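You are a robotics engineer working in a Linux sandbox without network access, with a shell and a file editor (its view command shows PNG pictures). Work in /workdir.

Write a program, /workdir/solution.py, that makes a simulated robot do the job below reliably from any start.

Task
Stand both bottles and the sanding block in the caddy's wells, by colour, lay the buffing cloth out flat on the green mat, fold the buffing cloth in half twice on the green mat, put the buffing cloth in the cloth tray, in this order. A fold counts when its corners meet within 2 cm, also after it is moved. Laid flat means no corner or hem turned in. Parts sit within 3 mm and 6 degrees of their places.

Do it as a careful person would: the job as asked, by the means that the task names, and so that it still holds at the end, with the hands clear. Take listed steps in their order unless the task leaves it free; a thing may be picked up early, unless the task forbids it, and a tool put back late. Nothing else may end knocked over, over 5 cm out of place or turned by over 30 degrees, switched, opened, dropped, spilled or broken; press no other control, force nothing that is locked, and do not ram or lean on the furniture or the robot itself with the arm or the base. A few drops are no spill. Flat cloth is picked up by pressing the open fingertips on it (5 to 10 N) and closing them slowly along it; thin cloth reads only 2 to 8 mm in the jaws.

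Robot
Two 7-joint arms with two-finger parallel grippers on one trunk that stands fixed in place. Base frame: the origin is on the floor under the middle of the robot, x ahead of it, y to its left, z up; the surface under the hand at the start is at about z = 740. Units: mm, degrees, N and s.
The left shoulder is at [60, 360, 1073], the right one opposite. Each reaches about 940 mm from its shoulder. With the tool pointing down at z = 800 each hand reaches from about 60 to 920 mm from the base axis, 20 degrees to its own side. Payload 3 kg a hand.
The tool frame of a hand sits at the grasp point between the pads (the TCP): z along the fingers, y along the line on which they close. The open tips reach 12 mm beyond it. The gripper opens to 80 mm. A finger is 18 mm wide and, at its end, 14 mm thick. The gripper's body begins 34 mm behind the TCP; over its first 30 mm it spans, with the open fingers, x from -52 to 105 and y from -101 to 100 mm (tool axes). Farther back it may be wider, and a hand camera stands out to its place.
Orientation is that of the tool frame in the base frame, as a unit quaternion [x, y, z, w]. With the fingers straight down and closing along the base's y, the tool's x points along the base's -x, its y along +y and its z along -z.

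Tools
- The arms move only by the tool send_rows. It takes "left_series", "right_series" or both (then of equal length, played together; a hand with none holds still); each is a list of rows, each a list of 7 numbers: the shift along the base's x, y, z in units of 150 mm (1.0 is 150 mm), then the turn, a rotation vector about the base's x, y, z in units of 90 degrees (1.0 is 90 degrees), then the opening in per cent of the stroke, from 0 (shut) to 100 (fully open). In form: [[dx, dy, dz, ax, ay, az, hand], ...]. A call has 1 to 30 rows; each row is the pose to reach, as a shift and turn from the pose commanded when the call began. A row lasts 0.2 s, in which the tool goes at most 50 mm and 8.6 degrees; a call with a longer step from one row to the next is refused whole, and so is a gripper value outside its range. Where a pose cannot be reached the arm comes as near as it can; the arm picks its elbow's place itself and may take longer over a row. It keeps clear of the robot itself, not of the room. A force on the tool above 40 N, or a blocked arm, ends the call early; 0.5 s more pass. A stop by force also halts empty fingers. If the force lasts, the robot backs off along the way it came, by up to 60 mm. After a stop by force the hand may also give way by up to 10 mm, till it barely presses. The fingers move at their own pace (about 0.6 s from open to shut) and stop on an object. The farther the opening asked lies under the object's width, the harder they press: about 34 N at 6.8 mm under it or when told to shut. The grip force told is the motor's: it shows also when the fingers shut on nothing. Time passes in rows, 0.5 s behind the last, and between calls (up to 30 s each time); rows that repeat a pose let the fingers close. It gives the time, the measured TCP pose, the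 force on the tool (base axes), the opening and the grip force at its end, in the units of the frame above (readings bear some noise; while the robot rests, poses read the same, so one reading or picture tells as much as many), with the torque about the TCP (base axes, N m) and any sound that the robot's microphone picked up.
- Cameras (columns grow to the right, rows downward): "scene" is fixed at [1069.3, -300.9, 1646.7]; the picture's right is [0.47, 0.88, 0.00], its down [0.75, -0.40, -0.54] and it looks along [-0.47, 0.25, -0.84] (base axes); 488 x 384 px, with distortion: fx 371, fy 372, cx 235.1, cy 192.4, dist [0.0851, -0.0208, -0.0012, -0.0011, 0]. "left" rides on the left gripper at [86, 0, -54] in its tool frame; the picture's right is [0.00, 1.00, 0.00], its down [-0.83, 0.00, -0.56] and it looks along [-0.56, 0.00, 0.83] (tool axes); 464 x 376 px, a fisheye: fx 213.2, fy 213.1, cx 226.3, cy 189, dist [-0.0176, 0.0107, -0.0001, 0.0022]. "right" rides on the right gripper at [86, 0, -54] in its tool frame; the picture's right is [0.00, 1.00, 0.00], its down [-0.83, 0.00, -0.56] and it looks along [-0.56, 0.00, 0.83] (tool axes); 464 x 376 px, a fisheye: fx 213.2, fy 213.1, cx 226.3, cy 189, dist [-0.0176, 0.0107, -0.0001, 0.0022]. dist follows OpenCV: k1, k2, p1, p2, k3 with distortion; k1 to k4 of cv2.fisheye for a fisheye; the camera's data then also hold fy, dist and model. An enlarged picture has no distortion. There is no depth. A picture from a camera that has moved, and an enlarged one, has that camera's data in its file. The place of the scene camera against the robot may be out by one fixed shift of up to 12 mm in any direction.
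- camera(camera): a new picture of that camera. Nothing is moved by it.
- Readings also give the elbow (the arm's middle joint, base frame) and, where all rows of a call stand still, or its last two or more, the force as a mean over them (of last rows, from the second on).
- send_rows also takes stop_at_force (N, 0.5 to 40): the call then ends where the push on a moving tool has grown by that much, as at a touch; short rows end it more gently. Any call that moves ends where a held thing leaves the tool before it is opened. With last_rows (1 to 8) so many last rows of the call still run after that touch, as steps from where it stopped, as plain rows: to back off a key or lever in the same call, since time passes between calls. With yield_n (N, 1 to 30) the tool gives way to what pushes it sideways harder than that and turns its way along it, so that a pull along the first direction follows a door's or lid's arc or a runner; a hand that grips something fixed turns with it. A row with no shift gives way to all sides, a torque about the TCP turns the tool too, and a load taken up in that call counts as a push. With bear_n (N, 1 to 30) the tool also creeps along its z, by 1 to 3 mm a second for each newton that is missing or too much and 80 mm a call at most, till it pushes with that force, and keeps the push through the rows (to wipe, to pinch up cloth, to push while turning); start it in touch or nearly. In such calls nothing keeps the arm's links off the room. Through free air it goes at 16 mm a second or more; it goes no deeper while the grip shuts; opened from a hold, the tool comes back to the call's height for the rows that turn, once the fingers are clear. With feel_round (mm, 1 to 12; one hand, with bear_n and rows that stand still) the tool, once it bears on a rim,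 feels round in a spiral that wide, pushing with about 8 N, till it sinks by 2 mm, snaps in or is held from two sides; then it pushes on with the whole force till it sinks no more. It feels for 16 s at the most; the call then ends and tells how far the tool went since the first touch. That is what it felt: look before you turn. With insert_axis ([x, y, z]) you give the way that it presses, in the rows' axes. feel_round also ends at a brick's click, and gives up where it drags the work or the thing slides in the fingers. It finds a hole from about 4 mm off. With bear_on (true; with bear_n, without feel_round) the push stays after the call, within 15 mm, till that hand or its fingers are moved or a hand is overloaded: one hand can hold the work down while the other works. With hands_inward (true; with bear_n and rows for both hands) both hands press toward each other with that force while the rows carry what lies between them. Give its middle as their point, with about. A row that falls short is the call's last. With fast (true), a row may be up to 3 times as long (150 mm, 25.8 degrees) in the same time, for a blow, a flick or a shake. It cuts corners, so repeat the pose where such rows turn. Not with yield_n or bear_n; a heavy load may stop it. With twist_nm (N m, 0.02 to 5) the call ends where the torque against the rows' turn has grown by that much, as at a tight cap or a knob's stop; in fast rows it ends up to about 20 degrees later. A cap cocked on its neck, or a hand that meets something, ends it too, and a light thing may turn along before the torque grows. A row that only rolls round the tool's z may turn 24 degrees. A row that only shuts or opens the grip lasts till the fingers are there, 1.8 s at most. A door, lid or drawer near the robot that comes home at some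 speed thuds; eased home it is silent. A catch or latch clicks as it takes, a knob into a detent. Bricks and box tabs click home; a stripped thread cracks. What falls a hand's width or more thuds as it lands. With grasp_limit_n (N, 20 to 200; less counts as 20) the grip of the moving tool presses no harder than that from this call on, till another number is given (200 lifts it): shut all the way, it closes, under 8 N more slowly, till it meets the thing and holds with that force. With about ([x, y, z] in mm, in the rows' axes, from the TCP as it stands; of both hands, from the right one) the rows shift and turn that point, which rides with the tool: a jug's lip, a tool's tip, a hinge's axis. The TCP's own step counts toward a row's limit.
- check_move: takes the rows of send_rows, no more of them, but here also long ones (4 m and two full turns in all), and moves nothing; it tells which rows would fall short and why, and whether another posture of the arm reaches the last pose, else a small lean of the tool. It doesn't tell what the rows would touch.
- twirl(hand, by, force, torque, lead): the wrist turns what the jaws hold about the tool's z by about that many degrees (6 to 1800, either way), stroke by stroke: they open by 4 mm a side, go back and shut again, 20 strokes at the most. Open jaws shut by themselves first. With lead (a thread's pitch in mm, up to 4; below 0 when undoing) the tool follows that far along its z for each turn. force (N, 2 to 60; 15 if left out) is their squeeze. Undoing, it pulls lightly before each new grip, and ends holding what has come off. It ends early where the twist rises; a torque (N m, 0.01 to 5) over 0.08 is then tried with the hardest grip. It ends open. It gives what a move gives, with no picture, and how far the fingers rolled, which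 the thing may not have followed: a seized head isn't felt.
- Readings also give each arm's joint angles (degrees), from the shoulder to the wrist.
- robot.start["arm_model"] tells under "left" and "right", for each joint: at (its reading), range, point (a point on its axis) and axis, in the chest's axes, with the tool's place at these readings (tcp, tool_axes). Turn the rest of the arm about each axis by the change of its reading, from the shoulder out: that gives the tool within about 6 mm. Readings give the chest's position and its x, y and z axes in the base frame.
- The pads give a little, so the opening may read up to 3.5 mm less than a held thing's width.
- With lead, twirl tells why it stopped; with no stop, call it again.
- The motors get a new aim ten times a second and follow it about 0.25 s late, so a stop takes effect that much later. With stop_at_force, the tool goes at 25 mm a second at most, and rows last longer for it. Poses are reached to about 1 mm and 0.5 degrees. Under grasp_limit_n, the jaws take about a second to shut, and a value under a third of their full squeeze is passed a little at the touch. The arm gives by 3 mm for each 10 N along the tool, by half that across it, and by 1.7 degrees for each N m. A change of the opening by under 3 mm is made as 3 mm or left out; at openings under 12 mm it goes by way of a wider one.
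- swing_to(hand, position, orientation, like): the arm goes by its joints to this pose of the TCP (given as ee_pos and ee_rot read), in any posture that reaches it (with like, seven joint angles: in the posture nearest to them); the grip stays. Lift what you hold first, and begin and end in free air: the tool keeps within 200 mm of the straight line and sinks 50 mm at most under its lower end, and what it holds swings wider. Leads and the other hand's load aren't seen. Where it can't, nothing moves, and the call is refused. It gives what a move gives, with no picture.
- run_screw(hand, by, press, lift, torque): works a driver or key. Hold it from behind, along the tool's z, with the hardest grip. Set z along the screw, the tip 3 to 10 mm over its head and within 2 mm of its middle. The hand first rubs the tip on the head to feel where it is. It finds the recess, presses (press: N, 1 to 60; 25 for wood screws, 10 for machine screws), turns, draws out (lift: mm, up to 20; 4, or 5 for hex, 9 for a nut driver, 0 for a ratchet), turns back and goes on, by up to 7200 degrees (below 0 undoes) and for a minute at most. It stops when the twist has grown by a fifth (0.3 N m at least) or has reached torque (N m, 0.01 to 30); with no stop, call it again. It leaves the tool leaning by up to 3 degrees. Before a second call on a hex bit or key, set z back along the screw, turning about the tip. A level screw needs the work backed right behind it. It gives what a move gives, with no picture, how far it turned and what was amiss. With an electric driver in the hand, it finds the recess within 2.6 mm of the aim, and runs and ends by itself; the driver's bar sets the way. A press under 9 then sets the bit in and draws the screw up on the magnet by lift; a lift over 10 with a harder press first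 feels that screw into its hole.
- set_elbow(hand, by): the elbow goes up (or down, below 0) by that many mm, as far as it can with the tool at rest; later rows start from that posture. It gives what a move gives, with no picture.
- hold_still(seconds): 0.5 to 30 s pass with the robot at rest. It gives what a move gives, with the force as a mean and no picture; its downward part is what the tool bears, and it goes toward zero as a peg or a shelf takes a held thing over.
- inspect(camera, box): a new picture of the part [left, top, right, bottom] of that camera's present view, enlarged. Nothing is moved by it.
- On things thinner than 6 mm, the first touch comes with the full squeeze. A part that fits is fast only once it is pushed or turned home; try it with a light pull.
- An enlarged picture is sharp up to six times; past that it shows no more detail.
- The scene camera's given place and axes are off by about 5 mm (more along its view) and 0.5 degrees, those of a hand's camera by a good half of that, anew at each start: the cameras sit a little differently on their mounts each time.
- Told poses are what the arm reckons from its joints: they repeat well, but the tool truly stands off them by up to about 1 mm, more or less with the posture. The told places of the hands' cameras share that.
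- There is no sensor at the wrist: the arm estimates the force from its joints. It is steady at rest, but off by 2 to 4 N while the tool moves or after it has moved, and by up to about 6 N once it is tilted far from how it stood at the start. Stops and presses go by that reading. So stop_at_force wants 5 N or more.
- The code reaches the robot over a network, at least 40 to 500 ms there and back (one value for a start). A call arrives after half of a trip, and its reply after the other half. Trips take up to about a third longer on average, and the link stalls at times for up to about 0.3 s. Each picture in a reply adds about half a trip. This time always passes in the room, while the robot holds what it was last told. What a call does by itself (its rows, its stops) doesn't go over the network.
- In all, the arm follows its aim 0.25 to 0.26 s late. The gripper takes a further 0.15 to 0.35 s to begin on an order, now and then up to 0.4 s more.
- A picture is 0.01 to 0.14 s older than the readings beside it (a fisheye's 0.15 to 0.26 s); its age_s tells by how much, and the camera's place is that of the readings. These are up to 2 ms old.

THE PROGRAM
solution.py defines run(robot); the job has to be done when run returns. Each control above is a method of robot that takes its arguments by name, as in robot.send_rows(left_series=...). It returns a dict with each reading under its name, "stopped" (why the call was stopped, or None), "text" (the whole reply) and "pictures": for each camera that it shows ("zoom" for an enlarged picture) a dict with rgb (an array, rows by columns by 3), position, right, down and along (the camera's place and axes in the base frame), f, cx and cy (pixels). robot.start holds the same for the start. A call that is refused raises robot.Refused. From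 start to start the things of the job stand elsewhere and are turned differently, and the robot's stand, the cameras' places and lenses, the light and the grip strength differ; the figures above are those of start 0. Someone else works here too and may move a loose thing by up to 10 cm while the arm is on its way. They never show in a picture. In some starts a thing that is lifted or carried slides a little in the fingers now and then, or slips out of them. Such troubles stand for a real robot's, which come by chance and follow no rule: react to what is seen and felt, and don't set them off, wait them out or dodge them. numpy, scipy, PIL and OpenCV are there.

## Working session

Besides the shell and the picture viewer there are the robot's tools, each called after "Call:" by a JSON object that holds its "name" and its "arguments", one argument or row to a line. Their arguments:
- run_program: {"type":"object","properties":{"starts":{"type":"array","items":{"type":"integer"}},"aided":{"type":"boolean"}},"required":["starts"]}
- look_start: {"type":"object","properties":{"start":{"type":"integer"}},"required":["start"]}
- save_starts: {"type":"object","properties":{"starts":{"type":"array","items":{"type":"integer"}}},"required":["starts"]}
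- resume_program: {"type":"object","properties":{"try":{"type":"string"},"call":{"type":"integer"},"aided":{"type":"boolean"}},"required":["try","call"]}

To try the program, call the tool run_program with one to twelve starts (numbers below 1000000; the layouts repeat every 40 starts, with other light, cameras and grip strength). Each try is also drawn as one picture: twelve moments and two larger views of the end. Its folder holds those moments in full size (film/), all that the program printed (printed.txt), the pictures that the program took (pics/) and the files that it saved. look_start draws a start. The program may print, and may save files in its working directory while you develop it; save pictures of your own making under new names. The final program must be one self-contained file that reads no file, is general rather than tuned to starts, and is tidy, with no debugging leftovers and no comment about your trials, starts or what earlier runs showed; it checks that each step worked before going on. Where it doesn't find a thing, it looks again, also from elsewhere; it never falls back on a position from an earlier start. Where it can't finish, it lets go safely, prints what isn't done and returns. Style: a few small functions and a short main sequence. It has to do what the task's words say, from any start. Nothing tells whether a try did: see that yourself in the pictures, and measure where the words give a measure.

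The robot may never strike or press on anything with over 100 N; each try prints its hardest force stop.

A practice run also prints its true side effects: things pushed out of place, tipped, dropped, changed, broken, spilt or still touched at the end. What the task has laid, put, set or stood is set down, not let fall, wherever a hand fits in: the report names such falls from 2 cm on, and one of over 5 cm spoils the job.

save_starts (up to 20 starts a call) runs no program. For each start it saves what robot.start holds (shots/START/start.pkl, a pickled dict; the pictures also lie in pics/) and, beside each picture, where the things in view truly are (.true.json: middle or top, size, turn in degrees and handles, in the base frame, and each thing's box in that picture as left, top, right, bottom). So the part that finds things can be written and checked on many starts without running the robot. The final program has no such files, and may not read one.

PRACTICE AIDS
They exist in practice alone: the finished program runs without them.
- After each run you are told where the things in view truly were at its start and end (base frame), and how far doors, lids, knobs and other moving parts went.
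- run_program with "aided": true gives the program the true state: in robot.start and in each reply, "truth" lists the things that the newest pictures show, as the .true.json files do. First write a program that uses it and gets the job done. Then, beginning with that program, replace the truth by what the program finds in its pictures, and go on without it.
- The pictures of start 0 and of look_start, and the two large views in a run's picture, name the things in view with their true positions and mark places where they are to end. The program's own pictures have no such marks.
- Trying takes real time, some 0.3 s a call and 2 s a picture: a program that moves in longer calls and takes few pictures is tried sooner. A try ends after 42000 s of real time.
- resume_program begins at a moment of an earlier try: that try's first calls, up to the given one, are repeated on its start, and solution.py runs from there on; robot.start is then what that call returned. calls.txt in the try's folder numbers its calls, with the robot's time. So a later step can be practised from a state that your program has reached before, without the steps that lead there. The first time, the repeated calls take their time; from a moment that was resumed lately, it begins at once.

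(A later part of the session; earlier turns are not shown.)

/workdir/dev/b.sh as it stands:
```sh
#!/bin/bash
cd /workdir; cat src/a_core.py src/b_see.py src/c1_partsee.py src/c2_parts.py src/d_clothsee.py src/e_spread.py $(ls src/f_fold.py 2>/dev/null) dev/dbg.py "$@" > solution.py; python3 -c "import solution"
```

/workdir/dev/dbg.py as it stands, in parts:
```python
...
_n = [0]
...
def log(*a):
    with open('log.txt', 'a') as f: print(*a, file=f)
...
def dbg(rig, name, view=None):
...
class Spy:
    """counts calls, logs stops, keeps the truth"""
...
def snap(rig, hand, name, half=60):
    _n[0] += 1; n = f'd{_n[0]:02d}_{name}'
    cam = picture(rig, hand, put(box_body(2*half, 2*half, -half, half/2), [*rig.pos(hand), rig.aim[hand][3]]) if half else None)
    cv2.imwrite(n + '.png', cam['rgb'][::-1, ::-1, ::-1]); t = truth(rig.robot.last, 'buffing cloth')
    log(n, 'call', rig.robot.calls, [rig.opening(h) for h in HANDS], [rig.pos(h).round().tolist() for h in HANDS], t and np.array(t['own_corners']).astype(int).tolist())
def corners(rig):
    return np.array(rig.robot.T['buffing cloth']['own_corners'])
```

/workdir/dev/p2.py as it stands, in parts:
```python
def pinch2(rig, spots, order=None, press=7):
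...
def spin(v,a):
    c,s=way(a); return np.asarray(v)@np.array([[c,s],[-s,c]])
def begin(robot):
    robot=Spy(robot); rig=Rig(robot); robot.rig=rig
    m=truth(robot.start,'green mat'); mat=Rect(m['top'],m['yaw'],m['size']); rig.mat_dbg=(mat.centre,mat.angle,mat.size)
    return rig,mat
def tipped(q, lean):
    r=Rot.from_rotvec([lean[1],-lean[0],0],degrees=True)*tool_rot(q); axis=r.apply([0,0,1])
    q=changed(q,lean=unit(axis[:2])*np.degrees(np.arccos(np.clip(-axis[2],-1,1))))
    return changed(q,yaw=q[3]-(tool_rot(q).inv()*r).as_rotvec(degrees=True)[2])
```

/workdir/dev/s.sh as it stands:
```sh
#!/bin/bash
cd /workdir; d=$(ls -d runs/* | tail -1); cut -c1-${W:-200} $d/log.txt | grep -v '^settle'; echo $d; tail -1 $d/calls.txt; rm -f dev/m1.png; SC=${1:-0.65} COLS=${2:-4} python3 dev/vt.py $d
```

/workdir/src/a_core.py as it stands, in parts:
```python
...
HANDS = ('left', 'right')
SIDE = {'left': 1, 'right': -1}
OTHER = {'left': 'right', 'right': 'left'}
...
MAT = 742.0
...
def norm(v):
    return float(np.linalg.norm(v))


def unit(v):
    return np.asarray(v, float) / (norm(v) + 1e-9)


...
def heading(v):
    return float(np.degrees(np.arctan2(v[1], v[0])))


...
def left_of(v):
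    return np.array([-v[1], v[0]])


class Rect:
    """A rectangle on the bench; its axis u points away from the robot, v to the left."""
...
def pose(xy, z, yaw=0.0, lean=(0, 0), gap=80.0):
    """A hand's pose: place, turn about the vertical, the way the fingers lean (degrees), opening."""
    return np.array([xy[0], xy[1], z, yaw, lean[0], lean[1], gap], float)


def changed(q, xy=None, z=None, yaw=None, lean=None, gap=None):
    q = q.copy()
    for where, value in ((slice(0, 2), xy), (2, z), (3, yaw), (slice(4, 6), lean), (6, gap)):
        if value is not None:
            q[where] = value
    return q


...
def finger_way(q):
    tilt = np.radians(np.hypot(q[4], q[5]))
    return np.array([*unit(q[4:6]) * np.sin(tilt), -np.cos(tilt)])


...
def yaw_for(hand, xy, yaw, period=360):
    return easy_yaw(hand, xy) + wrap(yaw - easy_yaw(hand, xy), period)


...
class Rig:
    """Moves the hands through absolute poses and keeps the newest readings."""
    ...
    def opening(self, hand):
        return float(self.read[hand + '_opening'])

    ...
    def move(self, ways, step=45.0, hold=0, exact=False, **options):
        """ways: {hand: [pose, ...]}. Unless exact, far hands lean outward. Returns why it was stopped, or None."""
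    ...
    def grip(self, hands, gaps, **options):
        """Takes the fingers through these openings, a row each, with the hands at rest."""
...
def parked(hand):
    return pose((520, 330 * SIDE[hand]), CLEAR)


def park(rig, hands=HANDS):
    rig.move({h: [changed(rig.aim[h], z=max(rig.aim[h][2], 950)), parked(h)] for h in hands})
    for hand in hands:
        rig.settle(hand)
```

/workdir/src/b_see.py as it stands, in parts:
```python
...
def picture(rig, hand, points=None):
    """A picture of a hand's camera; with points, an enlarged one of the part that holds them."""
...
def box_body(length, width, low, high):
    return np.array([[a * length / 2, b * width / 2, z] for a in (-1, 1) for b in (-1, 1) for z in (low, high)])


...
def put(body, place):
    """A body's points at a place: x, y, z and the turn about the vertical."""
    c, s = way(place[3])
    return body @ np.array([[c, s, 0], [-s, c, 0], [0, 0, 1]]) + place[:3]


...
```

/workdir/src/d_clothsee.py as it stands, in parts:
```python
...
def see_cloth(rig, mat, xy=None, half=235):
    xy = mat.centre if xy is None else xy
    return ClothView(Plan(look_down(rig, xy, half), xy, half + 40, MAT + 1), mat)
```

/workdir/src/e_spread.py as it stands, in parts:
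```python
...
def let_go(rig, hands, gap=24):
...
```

Call:
{"name": "resume_program", "arguments": {
  "try": "021_start0",
  "call": 94,
  "aided": true
}}

```text
start 0: the program ran to its end; ended at 302 s after 27 calls; force stops 1, the hardest at 40 N; side effects: none; picture: runs/035_start0/film.png
truly, at the start (base frame, mm): polish bottle middle [852.0, -316.0, 790.0], turned -155.0 degrees; sealant bottle middle [525.0, -319.0, 786.0], turned 58.0 degrees; sanding block middle [676.0, -437.0, 763.0], turned -91.0 degrees; buffing cloth middle [568.0, 45.0, 763.0], its own corners [[608.0, -19.0, 743.0], [663.0, 52.0, 767.0], [519.0, 28.0, 743.0], [504.0, -41.0, 753.0]], 22% lying open; green mat top [609.0, -15.0, 742.0], turned 90.0 degrees; cloth tray top [691.0, 353.0, 744.0], turned 73.0 degrees; polishing caddy middle [680.0, -285.0, 754.0], turned -180.0 degrees; red plug middle [583.0, -530.0, 746.0], turned 90.0 degrees; right lamp cluster middle [485.0, -601.0, 804.0], turned 90.0 degrees; red plug middle [583.0, -580.0, 746.0], turned 90.0 degrees; red test lead middle [702.0, -555.0, 742.0]; cloth tray middle [691.0, 353.0, 752.0], turned 73.0 degrees; blue plug middle [583.0, -630.0, 746.0], turned 90.0 degrees; blue plug middle [583.0, -680.0, 746.0], turned 90.0 degrees
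truly, at the end (base frame, mm): polish bottle middle [852.0, -316.0, 790.0], turned -155.0 degrees; sealant bottle middle [525.0, -319.0, 786.0], turned 58.0 degrees; sanding block middle [676.0, -437.0, 763.0], turned -91.0 degrees; buffing cloth middle [646.0, -23.0, 744.0], its own corners [[725.0, 119.0, 743.0], [696.0, -172.0, 743.0], [701.0, -176.0, 743.0], [723.0, 120.0, 747.0]], 50% lying open; green mat top [609.0, -15.0, 742.0], turned 90.0 degrees; cloth tray top [691.0, 353.0, 744.0], turned 73.0 degrees
real 70
```

```bash
cd /workdir && dev/s.sh 0.75
```

```text
  call 6 left hand out of reach, approached as far as the arm can: row 13 (row 13: the arm would meet the other arm; short by 25.0 mm and 1.0 degrees)
  STOP call 9 stopped in row 5 (left hand): the held thing left the tool; the commanded pose is now the measured one
pinch [('left', 3.2, array([ 579., -158.,  761.]))]
d01_raised call 12 [1.7, 79.4] [[582.0, -140.0, 824.0], [648.0, -226.0, 804.0]] [[725, 119, 743], [696, -172, 743], [703, -174, 763], [723, 120, 747]]
  STOP call 13 stopped in row 5 (right hand): the force on the tool passed its limit at 40 N (the readings are from after the stop); the commanded pose is now the measured one
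d02_under call 14 [1.7, 79.6] [[582.0, -140.0, 824.0], [651.0, -187.0, 792.0]] [[725, 119, 743], [696, -172, 743], [695, -175, 748], [723, 120, 747]]
d03_shut call 16 [1.7, 0.0] [[582.0, -140.0, 824.0], [650.0, -188.0, 792.0]] [[725, 119, 743], [696, -172, 743], [695, -175, 748], [723, 120, 747]]
d04_alone call 19 [79.6, 0.0] [[520.0, 330.0, 1190.0], [650.0, -188.0, 792.0]] [[725, 119, 743], [696, -172, 743], [701, -176, 743], [723, 120, 747]]
d05_top call 21 [79.6, 0.0] [[520.0, 330.0, 1190.0], [658.0, -16.0, 866.0]] [[725, 119, 743], [696, -172, 743], [701, -176, 743], [723, 120, 747]]
d06_end call 23 [79.6, 0.0] [[520.0, 330.0, 1190.0], [663.0, 96.0, 776.0]] [[725, 119, 743], [696, -172, 743], [701, -176, 743], [723, 120, 747]]
d07_top t 301.9 call 27 [79.6, 80.0] [[725, 119, 743], [696, -172, 743], [701, -176, 743], [723, 120, 747]] 0.5
runs/035_start0
121 302.0 s inspect
```

View /workdir/dev/m1.png

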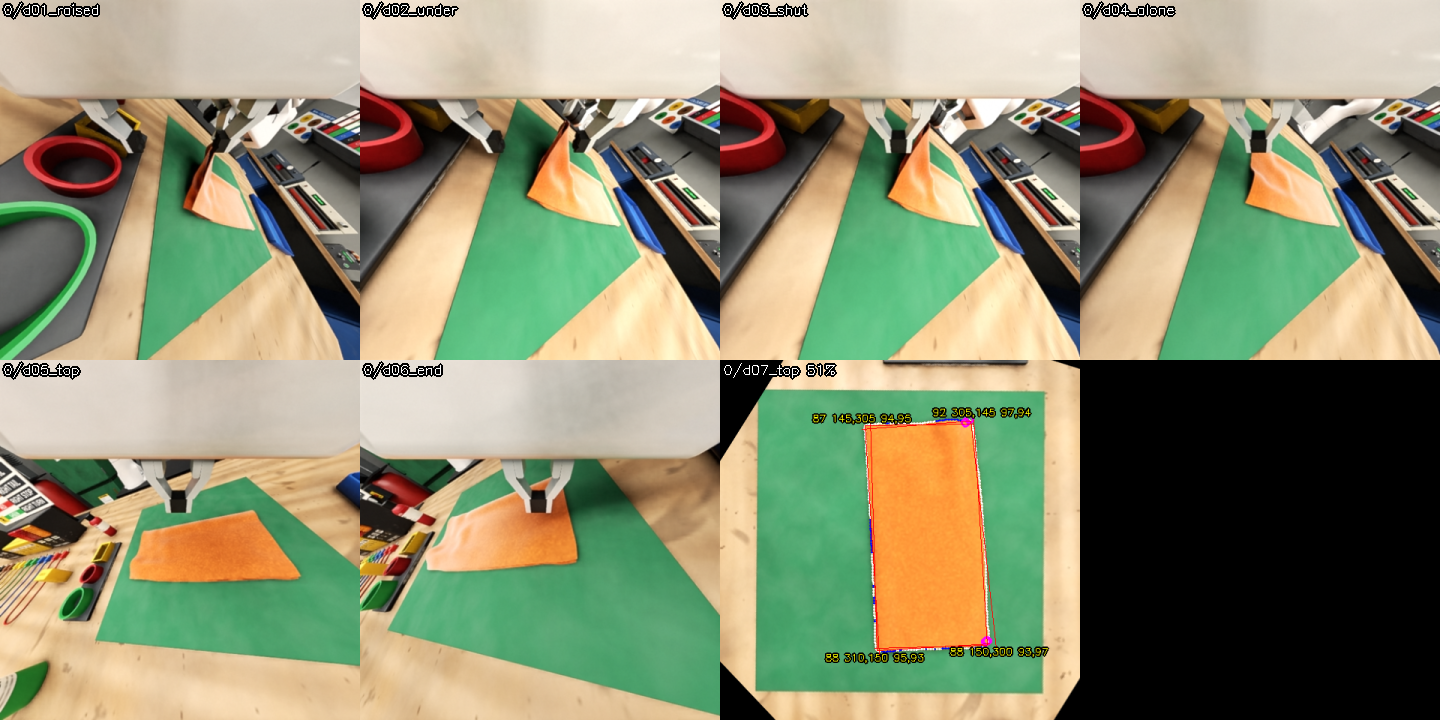

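```bash
cd /workdir && cat > dev/g3.py <<'E'

def run(robot):
    rig,mat=begin(robot)
    K1,S1,K,S=np.array([[564,-165.5],[712.4,-170],[580,133.5],[727,127]]); A,B='left','right'
    park(rig)
    n=unit(S-K); f=-SIDE[A]*left_of(n); m=K+82*n
    qs=pose(m+5*f,MAT+110,yaw_for(A,m,heading(n)+180),35*f,gap=70)
    rig.move({A:[changed(qs,z=950,xy=m-60*f),changed(qs,xy=m-60*f)]})
    qb=pose(K+12*n+9*f,MAT,heading(n),20*n,gap=36)
    pinch2(rig,{B:qb})
    rig.move({B:[changed(qb,xy=qb[:2]+35*f+5*n,z=MAT+100,lean=40*n,gap=0)]},step=20)
    rig.move({A:[changed(qs,z=MAT+60,xy=m+15*f)]},step=20)
    snap(rig,A,'raised',70)
    rig.move({A:[changed(qs,xy=m+30*f,z=MAT+46),changed(qs,xy=m+48*f,z=MAT+43)]},step=15)
    snap(rig,A,'under',60)
    rig.grip([A],[50,30,15,0,0]); snap(rig,A,'shut',60)
    rig.grip([B],[15,24]); q=rig.aim[B].copy(); q[:3]-=40*finger_way(q)
    rig.move({B:[q,changed(q,xy=q[:2]+150*f-50*n,z=950),parked(B)]})
    snap(rig,A,'alone',60)
    a=m+48*f; a1=K1+90*n-35*f
    def st(s): return changed(qs,xy=a+(a1-a)*s,z=MAT+44-10*s+85*(1-abs(2*s-1)**1.6),lean=np.interp(s,[0,.6],[35,-28])*f,gap=0)
    rig.move({A:[st(s) for s in np.linspace(0,.5,8)[1:]]},step=30); snap(rig,A,'top',70)
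    rig.move({A:[st(s) for s in np.linspace(.5,1,8)[1:]]},step=30); snap(rig,A,'end',60)
    rig.grip([A],[15,24]); q=rig.aim[A]
    rig.move({A:[changed(q,xy=q[:2]+50*f,z=q[2]+10),changed(q,xy=q[:2]+60*f,z=900)]},step=20)
    v=see_cloth(rig,mat); dbg(rig,'top',v)
    print('real',round(time.time()-_T0))
E
dev/b.sh dev/p2.py dev/g3.py
```

```text
(no output)
```

Call:
{"name": "resume_program", "arguments": {
  "try": "021_start0",
  "call": 94,
  "aided": true
}}

```text
start 0: the program ran to its end; ended at 303 s after 31 calls; force stops 0; side effects: none; picture: runs/036_start0/film.png
truly, at the start (base frame, mm): polish bottle middle [852.0, -316.0, 790.0], turned -155.0 degrees; sealant bottle middle [525.0, -319.0, 786.0], turned 58.0 degrees; sanding block middle [676.0, -437.0, 763.0], turned -91.0 degrees; buffing cloth middle [568.0, 45.0, 763.0], its own corners [[608.0, -19.0, 743.0], [663.0, 52.0, 767.0], [519.0, 28.0, 743.0], [504.0, -41.0, 753.0]], 22% lying open; green mat top [609.0, -15.0, 742.0], turned 90.0 degrees; cloth tray top [691.0, 353.0, 744.0], turned 73.0 degrees; polishing caddy middle [680.0, -285.0, 754.0], turned -180.0 degrees; red plug middle [583.0, -530.0, 746.0], turned 90.0 degrees; right lamp cluster middle [485.0, -601.0, 804.0], turned 90.0 degrees; red plug middle [583.0, -580.0, 746.0], turned 90.0 degrees; red test lead middle [702.0, -555.0, 742.0]; cloth tray middle [691.0, 353.0, 752.0], turned 73.0 degrees; blue plug middle [583.0, -630.0, 746.0], turned 90.0 degrees; blue plug middle [583.0, -680.0, 746.0], turned 90.0 degrees
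truly, at the end (base frame, mm): polish bottle middle [852.0, -316.0, 790.0], turned -155.0 degrees; sealant bottle middle [525.0, -319.0, 786.0], turned 58.0 degrees; sanding block middle [676.0, -437.0, 763.0], turned -91.0 degrees; buffing cloth middle [650.0, -26.0, 748.0], its own corners [[706.0, 111.0, 771.0], [705.0, -168.0, 747.0], [707.0, -169.0, 749.0], [719.0, 69.0, 748.0]], 44% lying open; green mat top [609.0, -15.0, 742.0], turned 90.0 degrees; cloth tray top [691.0, 353.0, 744.0], turned 73.0 degrees
real 95
```

```bash
cd /workdir && dev/s.sh 0.75
```

```text
  call 6 right hand out of reach, approached as far as the arm can: row 12 (row 12: the arm would meet the other arm; short by 8.0 mm and 0.0 degrees)
pinch [('right', 1.3, array([595., 126., 759.]))]
d01_raised call 13 [70.9, 0.9] [[662.0, 115.0, 802.0], [595.0, 86.0, 836.0]] [[703, 120, 743], [705, -168, 747], [707, -169, 749], [701, 123, 747]]
d02_under call 15 [70.9, 0.9] [[660.0, 83.0, 785.0], [596.0, 84.0, 836.0]] [[703, 119, 743], [705, -168, 747], [707, -169, 749], [700, 120, 746]]
d03_shut call 17 [2.5, 0.9] [[659.0, 83.0, 785.0], [596.0, 85.0, 836.0]] [[706, 119, 760], [705, -168, 747], [707, -169, 749], [708, 118, 768]]
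  call 19 right hand out of reach, approached as far as the arm can: row 1 (row 1: the arm would meet the other arm; short by 12.0 mm and 0.0 degrees)
d04_alone call 20 [2.5, 23.9] [[659.0, 80.0, 785.0], [589.0, 88.0, 846.0]] [[709, 119, 762], [705, -168, 747], [707, -169, 749], [709, 118, 769]]
  call 21 left hand out of reach, approached as far as the arm can: row 5 (row 5: the arm would meet the other arm; short by 6.0 mm and 2.0 degrees)
d05_top call 22 [2.5, 23.9] [[660.0, 50.0, 823.0], [589.0, 88.0, 846.0]] [[698, 97, 806], [705, -168, 747], [707, -169, 749], [702, 92, 814]]
  call 23 left hand out of reach, approached as far as the arm can: row 2 (row 2: the arm would meet the other arm; short by 5.0 mm and 2.0 degrees)
d06_end call 24 [2.5, 23.9] [[659.0, 32.0, 830.0], [589.0, 88.0, 846.0]] [[697, 81, 821], [705, -168, 747], [707, -169, 749], [701, 74, 828]]
  call 26 left hand out of reach, approached as far as the arm can: row 1 (row 1: the arm would meet the other arm; short by 18.0 mm and 3.0 degrees)
  call 27 left hand out of reach, approached as far as the arm can: row 1 (row 1: the arm would meet the other arm; short by 37.0 mm and 6.0 degrees)
d07_top t 302.4 call 31 [24.3, 79.8] [[706, 111, 771], [705, -168, 747], [707, -169, 749], [719, 69, 748]] 0.44
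runs/036_start0
125 302.7 s inspect
```

View /workdir/dev/m1.png

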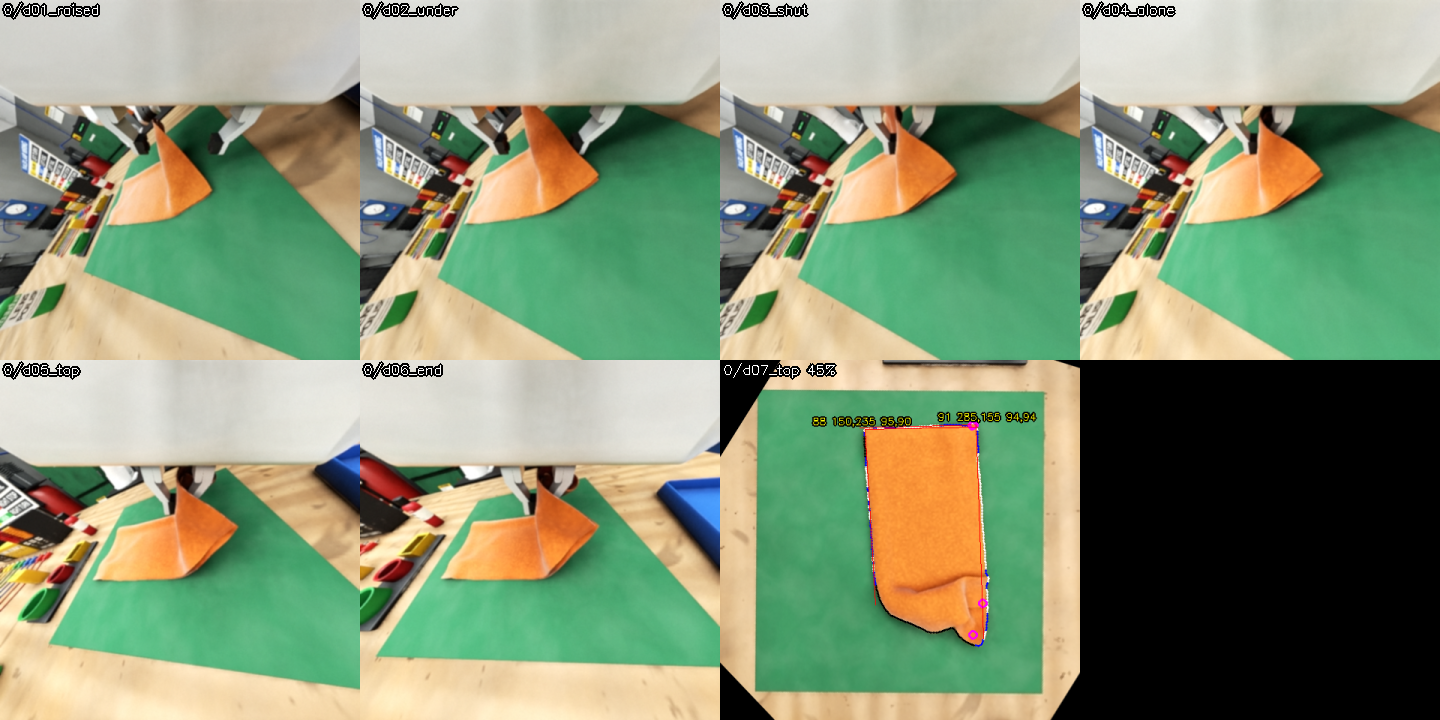

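```bash
cd /workdir && python3 - <<'E'
s=open('dev/g3.py').read()
s=s.replace("m=K+82*n","m=K+95*n").replace("a1=K1+90*n-35*f","a1=K1+103*n-35*f")
s=s.replace("""rig.grip([B],[15,24]); q=rig.aim[B].copy(); q[:3]-=40*finger_way(q)""","""rig.grip([B],[20,50]); q=rig.aim[B].copy(); q[:2]+=25*f-15*n""")
s=s.replace("changed(q,xy=q[:2]+150*f-50*n,z=950)","changed(q,xy=q[:2]+150*f-20*n,z=900)")
open('dev/g3.py','w').write(s)
E
dev/b.sh dev/p2.py dev/g3.py
```

```text
(no output)
```

Call:
{"name": "resume_program", "arguments": {
  "try": "021_start0",
  "call": 94,
  "aided": true
}}

```text
start 0: the program ran to its end; ended at 315 s after 31 calls; force stops 0; side effects: none; picture: runs/037_start0/film.png
truly, at the start (base frame, mm): polish bottle middle [852.0, -316.0, 790.0], turned -155.0 degrees; sealant bottle middle [525.0, -319.0, 786.0], turned 58.0 degrees; sanding block middle [676.0, -437.0, 763.0], turned -91.0 degrees; buffing cloth middle [568.0, 45.0, 763.0], its own corners [[608.0, -19.0, 743.0], [663.0, 52.0, 767.0], [519.0, 28.0, 743.0], [504.0, -41.0, 753.0]], 22% lying open; green mat top [609.0, -15.0, 742.0], turned 90.0 degrees; cloth tray top [691.0, 353.0, 744.0], turned 73.0 degrees; polishing caddy middle [680.0, -285.0, 754.0], turned -180.0 degrees; red plug middle [583.0, -530.0, 746.0], turned 90.0 degrees; right lamp cluster middle [485.0, -601.0, 804.0], turned 90.0 degrees; red plug middle [583.0, -580.0, 746.0], turned 90.0 degrees; red test lead middle [702.0, -555.0, 742.0]; cloth tray middle [691.0, 353.0, 752.0], turned 73.0 degrees; blue plug middle [583.0, -630.0, 746.0], turned 90.0 degrees; blue plug middle [583.0, -680.0, 746.0], turned 90.0 degrees
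truly, at the end (base frame, mm): polish bottle middle [852.0, -316.0, 790.0], turned -155.0 degrees; sealant bottle middle [525.0, -319.0, 786.0], turned 58.0 degrees; sanding block middle [676.0, -437.0, 763.0], turned -91.0 degrees; buffing cloth middle [654.0, -65.0, 750.0], its own corners [[739.0, 67.0, 743.0], [693.0, -165.0, 746.0], [697.0, -154.0, 750.0], [678.0, -107.0, 747.0]], 32% lying open; green mat top [609.0, -15.0, 742.0], turned 90.0 degrees; cloth tray top [691.0, 353.0, 744.0], turned 73.0 degrees
real 113
```

```bash
cd /workdir && dev/s.sh 0.75
```

```text
  STOP call 9 stopped in row 6 (right hand): the held thing left the tool; the commanded pose is now the measured one
pinch [('right', 2.7, array([594., 125., 759.]))]
d01_raised call 13 [70.9, 2.7] [[675.0, 114.0, 802.0], [595.0, 88.0, 841.0]] [[692, 126, 743], [693, -165, 745], [695, -158, 749], [658, 122, 762]]
d02_under call 15 [69.9, 2.7] [[672.0, 81.0, 785.0], [595.0, 88.0, 841.0]] [[689, 124, 743], [693, -165, 746], [695, -158, 749], [654, 116, 761]]
d03_shut call 17 [2.1, 2.7] [[672.0, 81.0, 785.0], [595.0, 88.0, 841.0]] [[693, 126, 743], [693, -164, 746], [698, -151, 749], [662, 113, 760]]
d04_alone call 20 [2.1, 80.0] [[672.0, 81.0, 785.0], [520.0, -330.0, 1190.0]] [[694, 126, 743], [693, -164, 746], [699, -151, 749], [654, 107, 744]]
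d05_top call 22 [2.1, 80.0] [[672.0, -26.0, 866.0], [520.0, -330.0, 1190.0]] [[693, 126, 743], [693, -165, 746], [698, -152, 749], [671, 2, 833]]
d06_end call 24 [2.1, 80.0] [[668.0, -135.0, 776.0], [520.0, -330.0, 1190.0]] [[739, 67, 743], [693, -165, 745], [697, -154, 749], [678, -107, 751]]
d07_top t 314.7 call 31 [80.0, 80.0] [[739, 67, 743], [693, -165, 746], [697, -154, 750], [678, -107, 747]] 0.32
runs/037_start0
125 314.9 s inspect
```

View /workdir/dev/m1.png

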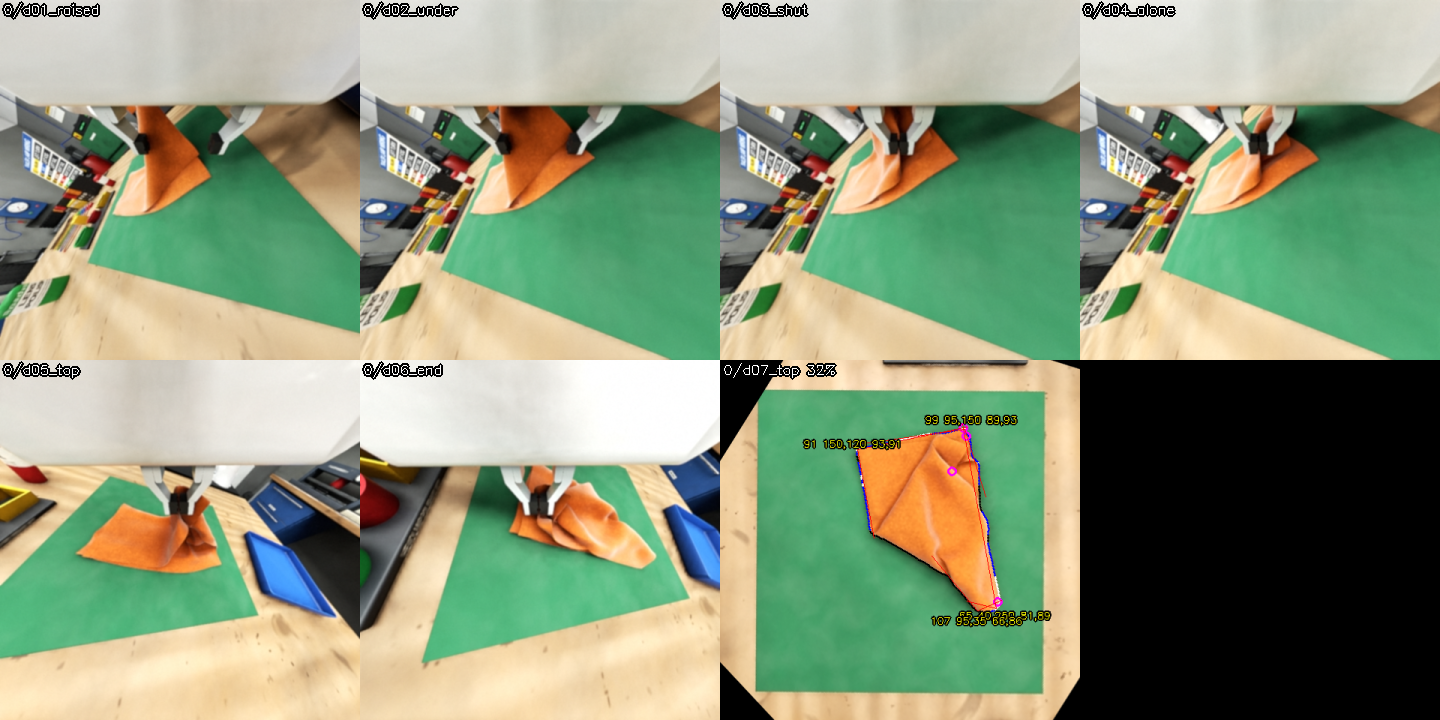

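```bash
cd /workdir && cat > dev/g4.py <<'E'

def run(robot):
    robot=Spy(robot); rig=Rig(robot); robot.rig=rig; mat=Rect((609,-15),0,(370,390)); rig.mat_dbg=(mat.centre,mat.angle,mat.size)
    K1,S1,K,S=np.array([[564,-165.5],[712.4,-170],[580,133.5],[727,127]]); A,B='left','right'
    n=unit(S-K); f=-SIDE[A]*left_of(n); m=K+82*n; rig.aim[A][6]=0; qs=rig.aim[A].copy()
    rig.grip([B],[20,50]); q=rig.aim[B].copy(); q[:2]+=25*f-15*n
    rig.move({B:[q,changed(q,xy=q[:2]+150*f-20*n,z=900),parked(B)]})
    a=qs[:2]; a1=K1+92*n-30*f
    def st(s): return changed(qs,xy=a+(a1-a)*s,z=MAT+44-10*s+90*(1-abs(2*s-1)**1.7),lean=np.interp(s,[0,.45,.8,1],[35,-55,-50,-30])*f,gap=0)
    rig.move({A:[st(s) for s in np.linspace(0,.5,8)[1:]]},step=30); snap(rig,A,'top',70); dbg(rig,'top')
    rig.move({A:[st(s) for s in np.linspace(.5,.8,5)[1:]]},step=30); snap(rig,A,'mid',60)
    rig.move({A:[st(s) for s in np.linspace(.8,1,4)[1:]]},step=30); snap(rig,A,'end',60); dbg(rig,'end')
    rig.grip([A],[15,24]); q=rig.aim[A]
    rig.move({A:[changed(q,xy=q[:2]+50*f,z=q[2]+15),changed(q,xy=q[:2]+50*f,z=900)]},step=20)
    v=see_cloth(rig,mat); dbg(rig,'top',v)
    print('real',round(time.time()-_T0))
E
dev/b.sh dev/p2.py dev/g4.py
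```

```text
(no output)
```

Call:
{"name": "resume_program", "arguments": {
  "try": "036_start0",
  "call": 111,
  "aided": true
}}

```text
start 0: the program ran to its end; ended at 318 s after 20 calls; force stops 0; side effects: none; picture: runs/038_start0/film.png
truly, at the start (base frame, mm): polish bottle middle [852.0, -316.0, 790.0], turned -155.0 degrees; sealant bottle middle [525.0, -319.0, 786.0], turned 58.0 degrees; sanding block middle [676.0, -437.0, 763.0], turned -91.0 degrees; buffing cloth middle [568.0, 45.0, 763.0], its own corners [[608.0, -19.0, 743.0], [663.0, 52.0, 767.0], [519.0, 28.0, 743.0], [504.0, -41.0, 753.0]], 22% lying open; green mat top [609.0, -15.0, 742.0], turned 90.0 degrees; cloth tray top [691.0, 353.0, 744.0], turned 73.0 degrees; polishing caddy middle [680.0, -285.0, 754.0], turned -180.0 degrees; red plug middle [583.0, -530.0, 746.0], turned 90.0 degrees; right lamp cluster middle [485.0, -601.0, 804.0], turned 90.0 degrees; red plug middle [583.0, -580.0, 746.0], turned 90.0 degrees; red test lead middle [702.0, -555.0, 742.0]; cloth tray middle [691.0, 353.0, 752.0], turned 73.0 degrees; blue plug middle [583.0, -630.0, 746.0], turned 90.0 degrees; blue plug middle [583.0, -680.0, 746.0], turned 90.0 degrees
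truly, at the end (base frame, mm): polish bottle middle [852.0, -316.0, 790.0], turned -155.0 degrees; sealant bottle middle [525.0, -319.0, 786.0], turned 58.0 degrees; sanding block middle [676.0, -437.0, 763.0], turned -91.0 degrees; buffing cloth middle [649.0, -105.0, 747.0], its own corners [[724.0, -173.0, 746.0], [705.0, -168.0, 743.0], [706.0, -171.0, 744.0], [683.0, -161.0, 750.0]], 28% lying open; green mat top [609.0, -15.0, 742.0], turned 90.0 degrees; cloth tray top [691.0, 353.0, 744.0], turned 73.0 degrees
real 135
```

```bash
cd /workdir && dev/s.sh 0.75 3
```

```text
d01_top call 7 [2.5, 80.0] [[658.0, -28.0, 871.0], [517.0, -319.0, 1191.0]] [[705, -65, 858], [705, -168, 747], [707, -169, 749], [680, -61, 827]]
d02_top t 290.2 call 8 [2.5, 80.0] [[706, -65, 859], [705, -168, 747], [707, -169, 749], [679, -61, 826]] 0.29
d03_mid call 10 [2.5, 80.0] [[658.0, -96.0, 830.0], [517.0, -319.0, 1191.0]] [[692, -138, 818], [705, -168, 747], [707, -170, 748], [675, -136, 793]]
d04_end call 12 [2.5, 80.0] [[657.0, -139.0, 776.0], [517.0, -319.0, 1191.0]] [[718, -162, 788], [705, -168, 743], [706, -171, 744], [676, -157, 752]]
d05_end t 297.7 call 13 [2.5, 80.0] [[718, -162, 789], [705, -168, 743], [706, -171, 744], [676, -157, 752]] 0.25
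d06_top t 317.3 call 20 [80.0, 80.0] [[724, -173, 746], [705, -168, 743], [706, -171, 744], [683, -161, 750]] 0.28
runs/038_start0
131 317.5 s inspect
```

View /workdir/dev/m1.png

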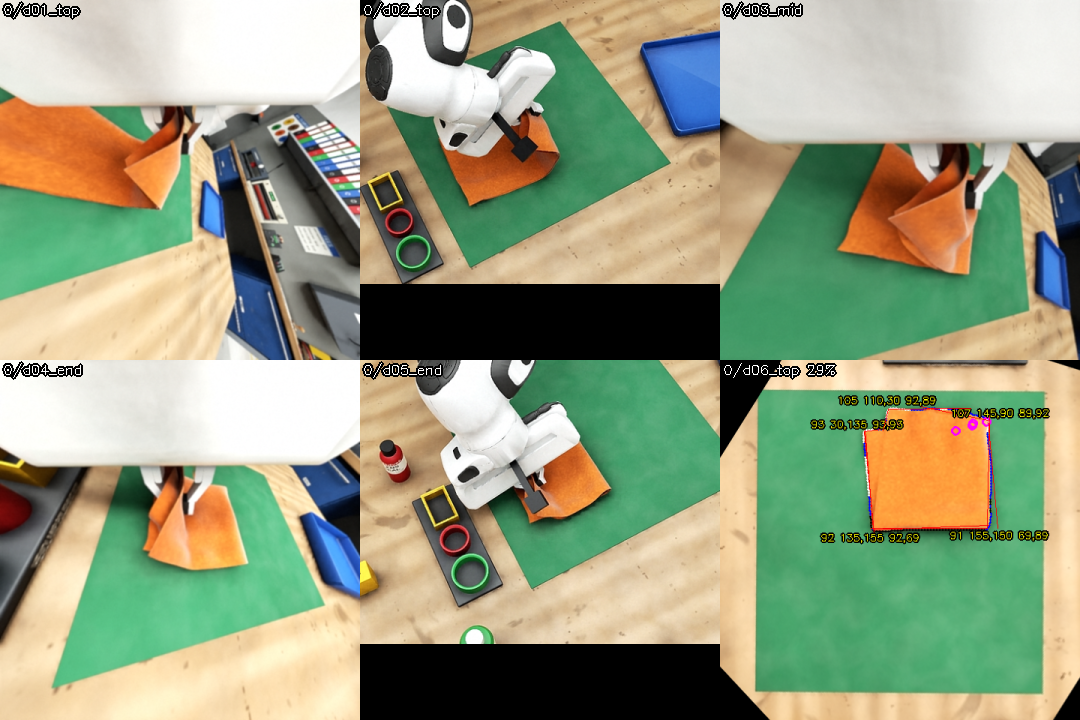

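```bash
cd /workdir && cat > dev/g5.py <<'E'

def ends(v,A):
    box=cv2.boxPoints(cv2.minAreaRect(v.outline.astype(np.float32)))
    P=np.array([min((c.tip for c in v.corners),key=lambda t:norm(t-b)) for b in box]); P=P[np.argsort(-SIDE[A]*P[:,1])]
    return (*P[:2][np.argsort(P[:2,0])],*P[2:][np.argsort(P[2:,0])])
def run(robot):
    rig,mat=begin(robot)
    for A,dn,df,gap,skew in TESTS:
        B=OTHER[A]; K,S,K1,S1=ends(see_cloth(rig,mat),A); park(rig); c0=corners(rig)
        n=unit(S-K); f=-SIDE[A]*left_of(n); m=K+82*n
        qs=pose(m-40*f+60*n,MAT+100,yaw_for(A,m,heading(n)+180-SIDE[A]*-40),25*f,gap=80)
        qb=pose(K+dn*n+df*f,MAT,heading(n)-SIDE[A]*skew,20*spin(n,-SIDE[A]*skew),gap=gap)
        pinch2(rig,{B:qb})
        rig.move({B:[changed(qb,xy=qb[:2]+30*f+12*n,z=MAT+95,lean=30*n,yaw=heading(n),gap=0)]},step=20)
        rig.move({A:[changed(qs,z=950),qs]})
        _n[0]+=1; cam=picture(rig,A,put(box_body(170,90,0,80),[*(m+30*f),MAT,0])); cv2.imwrite(f'd{_n[0]:02d}_{dn}_{df}_{gap}_{skew}.png',cam['rgb'][::-1,::-1,::-1])
        c=corners(rig); log(A,dn,df,gap,skew,rig.opening(B),'before',c0[3]-c0[0],c0[2]-c0[1],'lifted',c[3]-c[0],c[2]-c[1])
        park(rig,[A])
        rig.move({B:[changed(qb,xy=qb[:2]+3*f,z=MAT+20,gap=0)]},step=20); let_go(rig,[B],50)
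    v=see_cloth(rig,mat); dbg(rig,'top',v)
    print('real',round(time.time()-_T0))
TESTS=[('left',4,7,34,0),('right',4,10,40,0),('left',8,16,70,30),('right',13,13,66,45),('left',2,12,44,0),('right',7,7,34,0),('left',4,12,50,20)]
E
dev/b.sh dev/p2.py dev/g5.py
```

```text
(no output)
```

Call:
{"name": "resume_program", "arguments": {
  "try": "021_start0",
  "call": 94,
  "aided": true
}}

```text
start 0: the program ran to its end; ended at 520 s after 115 calls; force stops 0; side effects: none; picture: runs/039_start0/film.png
truly, at the start (base frame, mm): polish bottle middle [852.0, -316.0, 790.0], turned -155.0 degrees; sealant bottle middle [525.0, -319.0, 786.0], turned 58.0 degrees; sanding block middle [676.0, -437.0, 763.0], turned -91.0 degrees; buffing cloth middle [568.0, 45.0, 763.0], its own corners [[608.0, -19.0, 743.0], [663.0, 52.0, 767.0], [519.0, 28.0, 743.0], [504.0, -41.0, 753.0]], 22% lying open; green mat top [609.0, -15.0, 742.0], turned 90.0 degrees; cloth tray top [691.0, 353.0, 744.0], turned 73.0 degrees; polishing caddy middle [680.0, -285.0, 754.0], turned -180.0 degrees; red plug middle [583.0, -530.0, 746.0], turned 90.0 degrees; right lamp cluster middle [485.0, -601.0, 804.0], turned 90.0 degrees; red plug middle [583.0, -580.0, 746.0], turned 90.0 degrees; red test lead middle [702.0, -555.0, 742.0]; cloth tray middle [691.0, 353.0, 752.0], turned 73.0 degrees; blue plug middle [583.0, -630.0, 746.0], turned 90.0 degrees; blue plug middle [583.0, -680.0, 746.0], turned 90.0 degrees
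truly, at the end (base frame, mm): polish bottle middle [852.0, -316.0, 790.0], turned -155.0 degrees; sealant bottle middle [525.0, -319.0, 786.0], turned 58.0 degrees; sanding block middle [676.0, -437.0, 763.0], turned -91.0 degrees; buffing cloth middle [617.0, -14.0, 751.0], its own corners [[626.0, 103.0, 743.0], [643.0, -156.0, 744.0], [644.0, -161.0, 747.0], [630.0, 104.0, 743.0]], 40% lying open; green mat top [609.0, -15.0, 742.0], turned 90.0 degrees; cloth tray top [691.0, 353.0, 744.0], turned 73.0 degrees
real 503
```

```bash
cd /workdir && dev/s.sh 0.7 4 | grep -v -e STOP -e ^pinch
```

```text
left 4 7 34 0 0.0 before [0. 3. 3.] [ 4. -2.  1.] lifted [3. 4. 2.] [ 1. -1.  1.]
right 4 10 40 0 2.9 before [3. 4. 2.] [ 1. -1.  1.] lifted [-1. -6.  4.] [-19.   0.  20.]
left 8 16 70 30 2.3 before [-1. -6.  4.] [-10.  -8.   0.] lifted [ 4. -6.  3.] [-5. -7.  0.]
right 13 13 66 45 3.0 before [ 4. -5.  4.] [-5. -7.  0.] lifted [ 2. -6.  4.] [-14.  -1.  10.]
left 2 12 44 0 7.6 before [ 2. -5.  4.] [-10.  -3.   1.] lifted [ 0. -3.  3.] [-5. -4.  0.]
right 7 7 34 0 1.7 before [ 1. -1.  4.] [-5. -4.  0.] lifted [ 2. -1.  4.] [-21.   3.   0.]
left 4 12 50 20 4.2 before [ 3. -1.  4.] [-9. -4.  0.] lifted [ 2. -1.  9.] [ 1. -5.  3.]
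d08_top t 519.8 call 115 [80.0, 80.0] [[626, 103, 743], [643, -156, 744], [644, -161, 747], [630, 104, 743]] 0.4
runs/039_start0
209 520.0 s inspect
```

View /workdir/dev/m1.png

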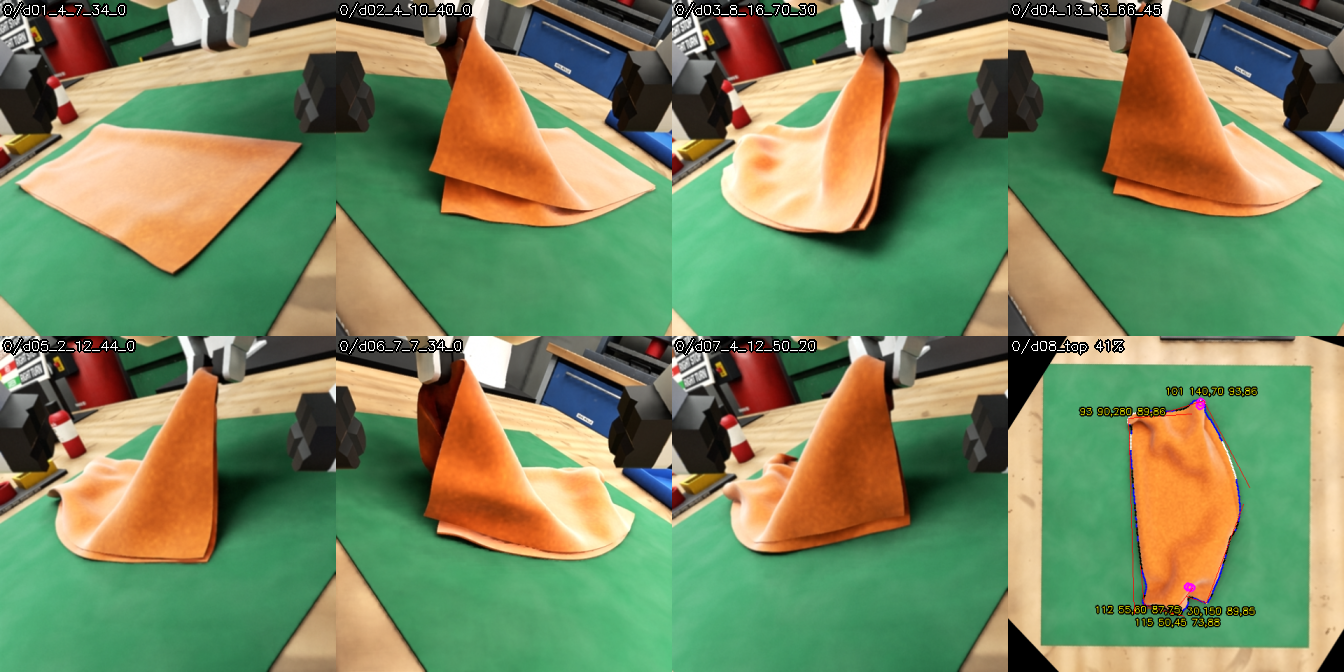

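```bash
cd /workdir && cat > dev/g6.py <<'E'

def run(robot):
    rig,mat=begin(robot)
    K,S,K1,S1=np.array([[564,-165.5],[712.4,-170],[580,133.5],[727,127]]); A,B='right','left'
    park(rig)
    n=unit(S-K); f=-SIDE[A]*left_of(n); d0=unit(n-f)
    a=S-21*d0; b=K+13*n+8*f
    qa=pose(a,MAT,yaw_for(A,a,heading(-d0)),-18*d0,gap=74); qb=pose(b,MAT,heading(n),20*n,gap=36)
    pinch2(rig,{A:qa,B:qb},[A,B])
    for h in HANDS: snap(rig,h,'pinched',30)
    a1=S1-15*n-26*f; b1=K1+13*n-22*f
    def st(s):
        z=MAT+16+20*s+108*(1-abs(2*s-1)**1.6); t=np.interp(s,[0,.1,.5,.85,1],[0,0,1,1,.8])
        return tipped(changed(qa,xy=a+(a1-a)*s,z=z,gap=0),-TA*t*f),tipped(changed(qb,xy=b+(b1-b)*s,z=z+6*np.sin(np.pi*s),gap=0),-TB*t*f)
    def go(ss): 
        W=[st(s) for s in ss]; return rig.move({A:[w[0] for w in W],B:[w[1] for w in W]},step=30)
    go(np.linspace(0,.5,8)[1:]); snap(rig,A,'top',70); snap(rig,B,'top',70)
    go(np.linspace(.5,1,9)[1:]); snap(rig,A,'end',50); snap(rig,B,'end',50)
    rig.grip(HANDS,[15,30,50]); snap(rig,A,'open',50)
    let_go(rig,HANDS,60); park(rig)
    v=see_cloth(rig,mat); dbg(rig,'top',v)
    print('real',round(time.time()-_T0))
TA,TB=15,25
E
dev/b.sh dev/p2.py dev/g6.py
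```

```text
(no output)
```

Call:
{"name": "resume_program", "arguments": {
  "try": "021_start0",
  "call": 94,
  "aided": true
}}

```text
start 0: the program ran to its end; ended at 306 s after 29 calls; force stops 0; side effects: none; picture: runs/040_start0/film.png
truly, at the start (base frame, mm): polish bottle middle [852.0, -316.0, 790.0], turned -155.0 degrees; sealant bottle middle [525.0, -319.0, 786.0], turned 58.0 degrees; sanding block middle [676.0, -437.0, 763.0], turned -91.0 degrees; buffing cloth middle [568.0, 45.0, 763.0], its own corners [[608.0, -19.0, 743.0], [663.0, 52.0, 767.0], [519.0, 28.0, 743.0], [504.0, -41.0, 753.0]], 22% lying open; green mat top [609.0, -15.0, 742.0], turned 90.0 degrees; cloth tray top [691.0, 353.0, 744.0], turned 73.0 degrees; polishing caddy middle [680.0, -285.0, 754.0], turned -180.0 degrees; red plug middle [583.0, -530.0, 746.0], turned 90.0 degrees; right lamp cluster middle [485.0, -601.0, 804.0], turned 90.0 degrees; red plug middle [583.0, -580.0, 746.0], turned 90.0 degrees; red test lead middle [702.0, -555.0, 742.0]; cloth tray middle [691.0, 353.0, 752.0], turned 73.0 degrees; blue plug middle [583.0, -630.0, 746.0], turned 90.0 degrees; blue plug middle [583.0, -680.0, 746.0], turned 90.0 degrees
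truly, at the end (base frame, mm): polish bottle middle [852.0, -316.0, 790.0], turned -155.0 degrees; sealant bottle middle [525.0, -319.0, 786.0], turned 58.0 degrees; sanding block middle [676.0, -437.0, 763.0], turned -91.0 degrees; buffing cloth middle [655.0, 60.0, 749.0], its own corners [[725.0, 115.0, 743.0], [729.0, 109.0, 759.0], [716.0, 166.0, 743.0], [728.0, 110.0, 745.0]], 29% lying open; green mat top [609.0, -15.0, 742.0], turned 90.0 degrees; cloth tray top [691.0, 353.0, 744.0], turned 73.0 degrees
real 123
```

```bash
cd /workdir && dev/s.sh 0.7 4 | grep -v -e 'held thing'
```

```text
pinch [('right', 2.9, array([ 696., -155.,  756.])), ('left', 6.1, array([ 582., -160.,  761.]))]
d01_pinched call 13 [6.1, 2.9] [[582.0, -160.0, 761.0], [696.0, -155.0, 756.0]] [[725, 115, 743], [707, -168, 745], [705, -165, 760], [728, 109, 747]]
d02_pinched call 14 [6.1, 2.9] [[582.0, -160.0, 761.0], [696.0, -155.0, 756.0]] [[725, 115, 743], [707, -168, 745], [705, -165, 760], [728, 109, 747]]
d03_top call 16 [2.1, 2.9] [[584.0, -23.0, 880.0], [704.0, -28.0, 876.0]] [[725, 115, 743], [715, -42, 867], [712, -35, 881], [728, 110, 747]]
d04_top call 17 [2.1, 2.9] [[584.0, -23.0, 880.0], [704.0, -28.0, 876.0]] [[725, 115, 743], [716, -42, 868], [713, -35, 881], [728, 110, 747]]
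d05_end call 19 [2.1, 2.9] [[592.0, 111.0, 778.0], [711.0, 102.0, 777.0]] [[725, 115, 743], [723, 90, 772], [719, 93, 783], [728, 110, 747]]
d06_end call 20 [2.1, 2.9] [[592.0, 111.0, 778.0], [711.0, 102.0, 777.0]] [[725, 115, 743], [723, 90, 772], [719, 93, 783], [728, 110, 747]]
d07_open call 22 [50.2, 49.8] [[592.0, 111.0, 777.0], [712.0, 103.0, 778.0]] [[725, 115, 743], [729, 109, 760], [716, 166, 743], [728, 110, 746]]
d08_top t 305.9 call 29 [79.0, 79.8] [[725, 115, 743], [729, 109, 759], [716, 166, 743], [728, 110, 745]] 0.29
runs/040_start0
123 306.1 s inspect
```

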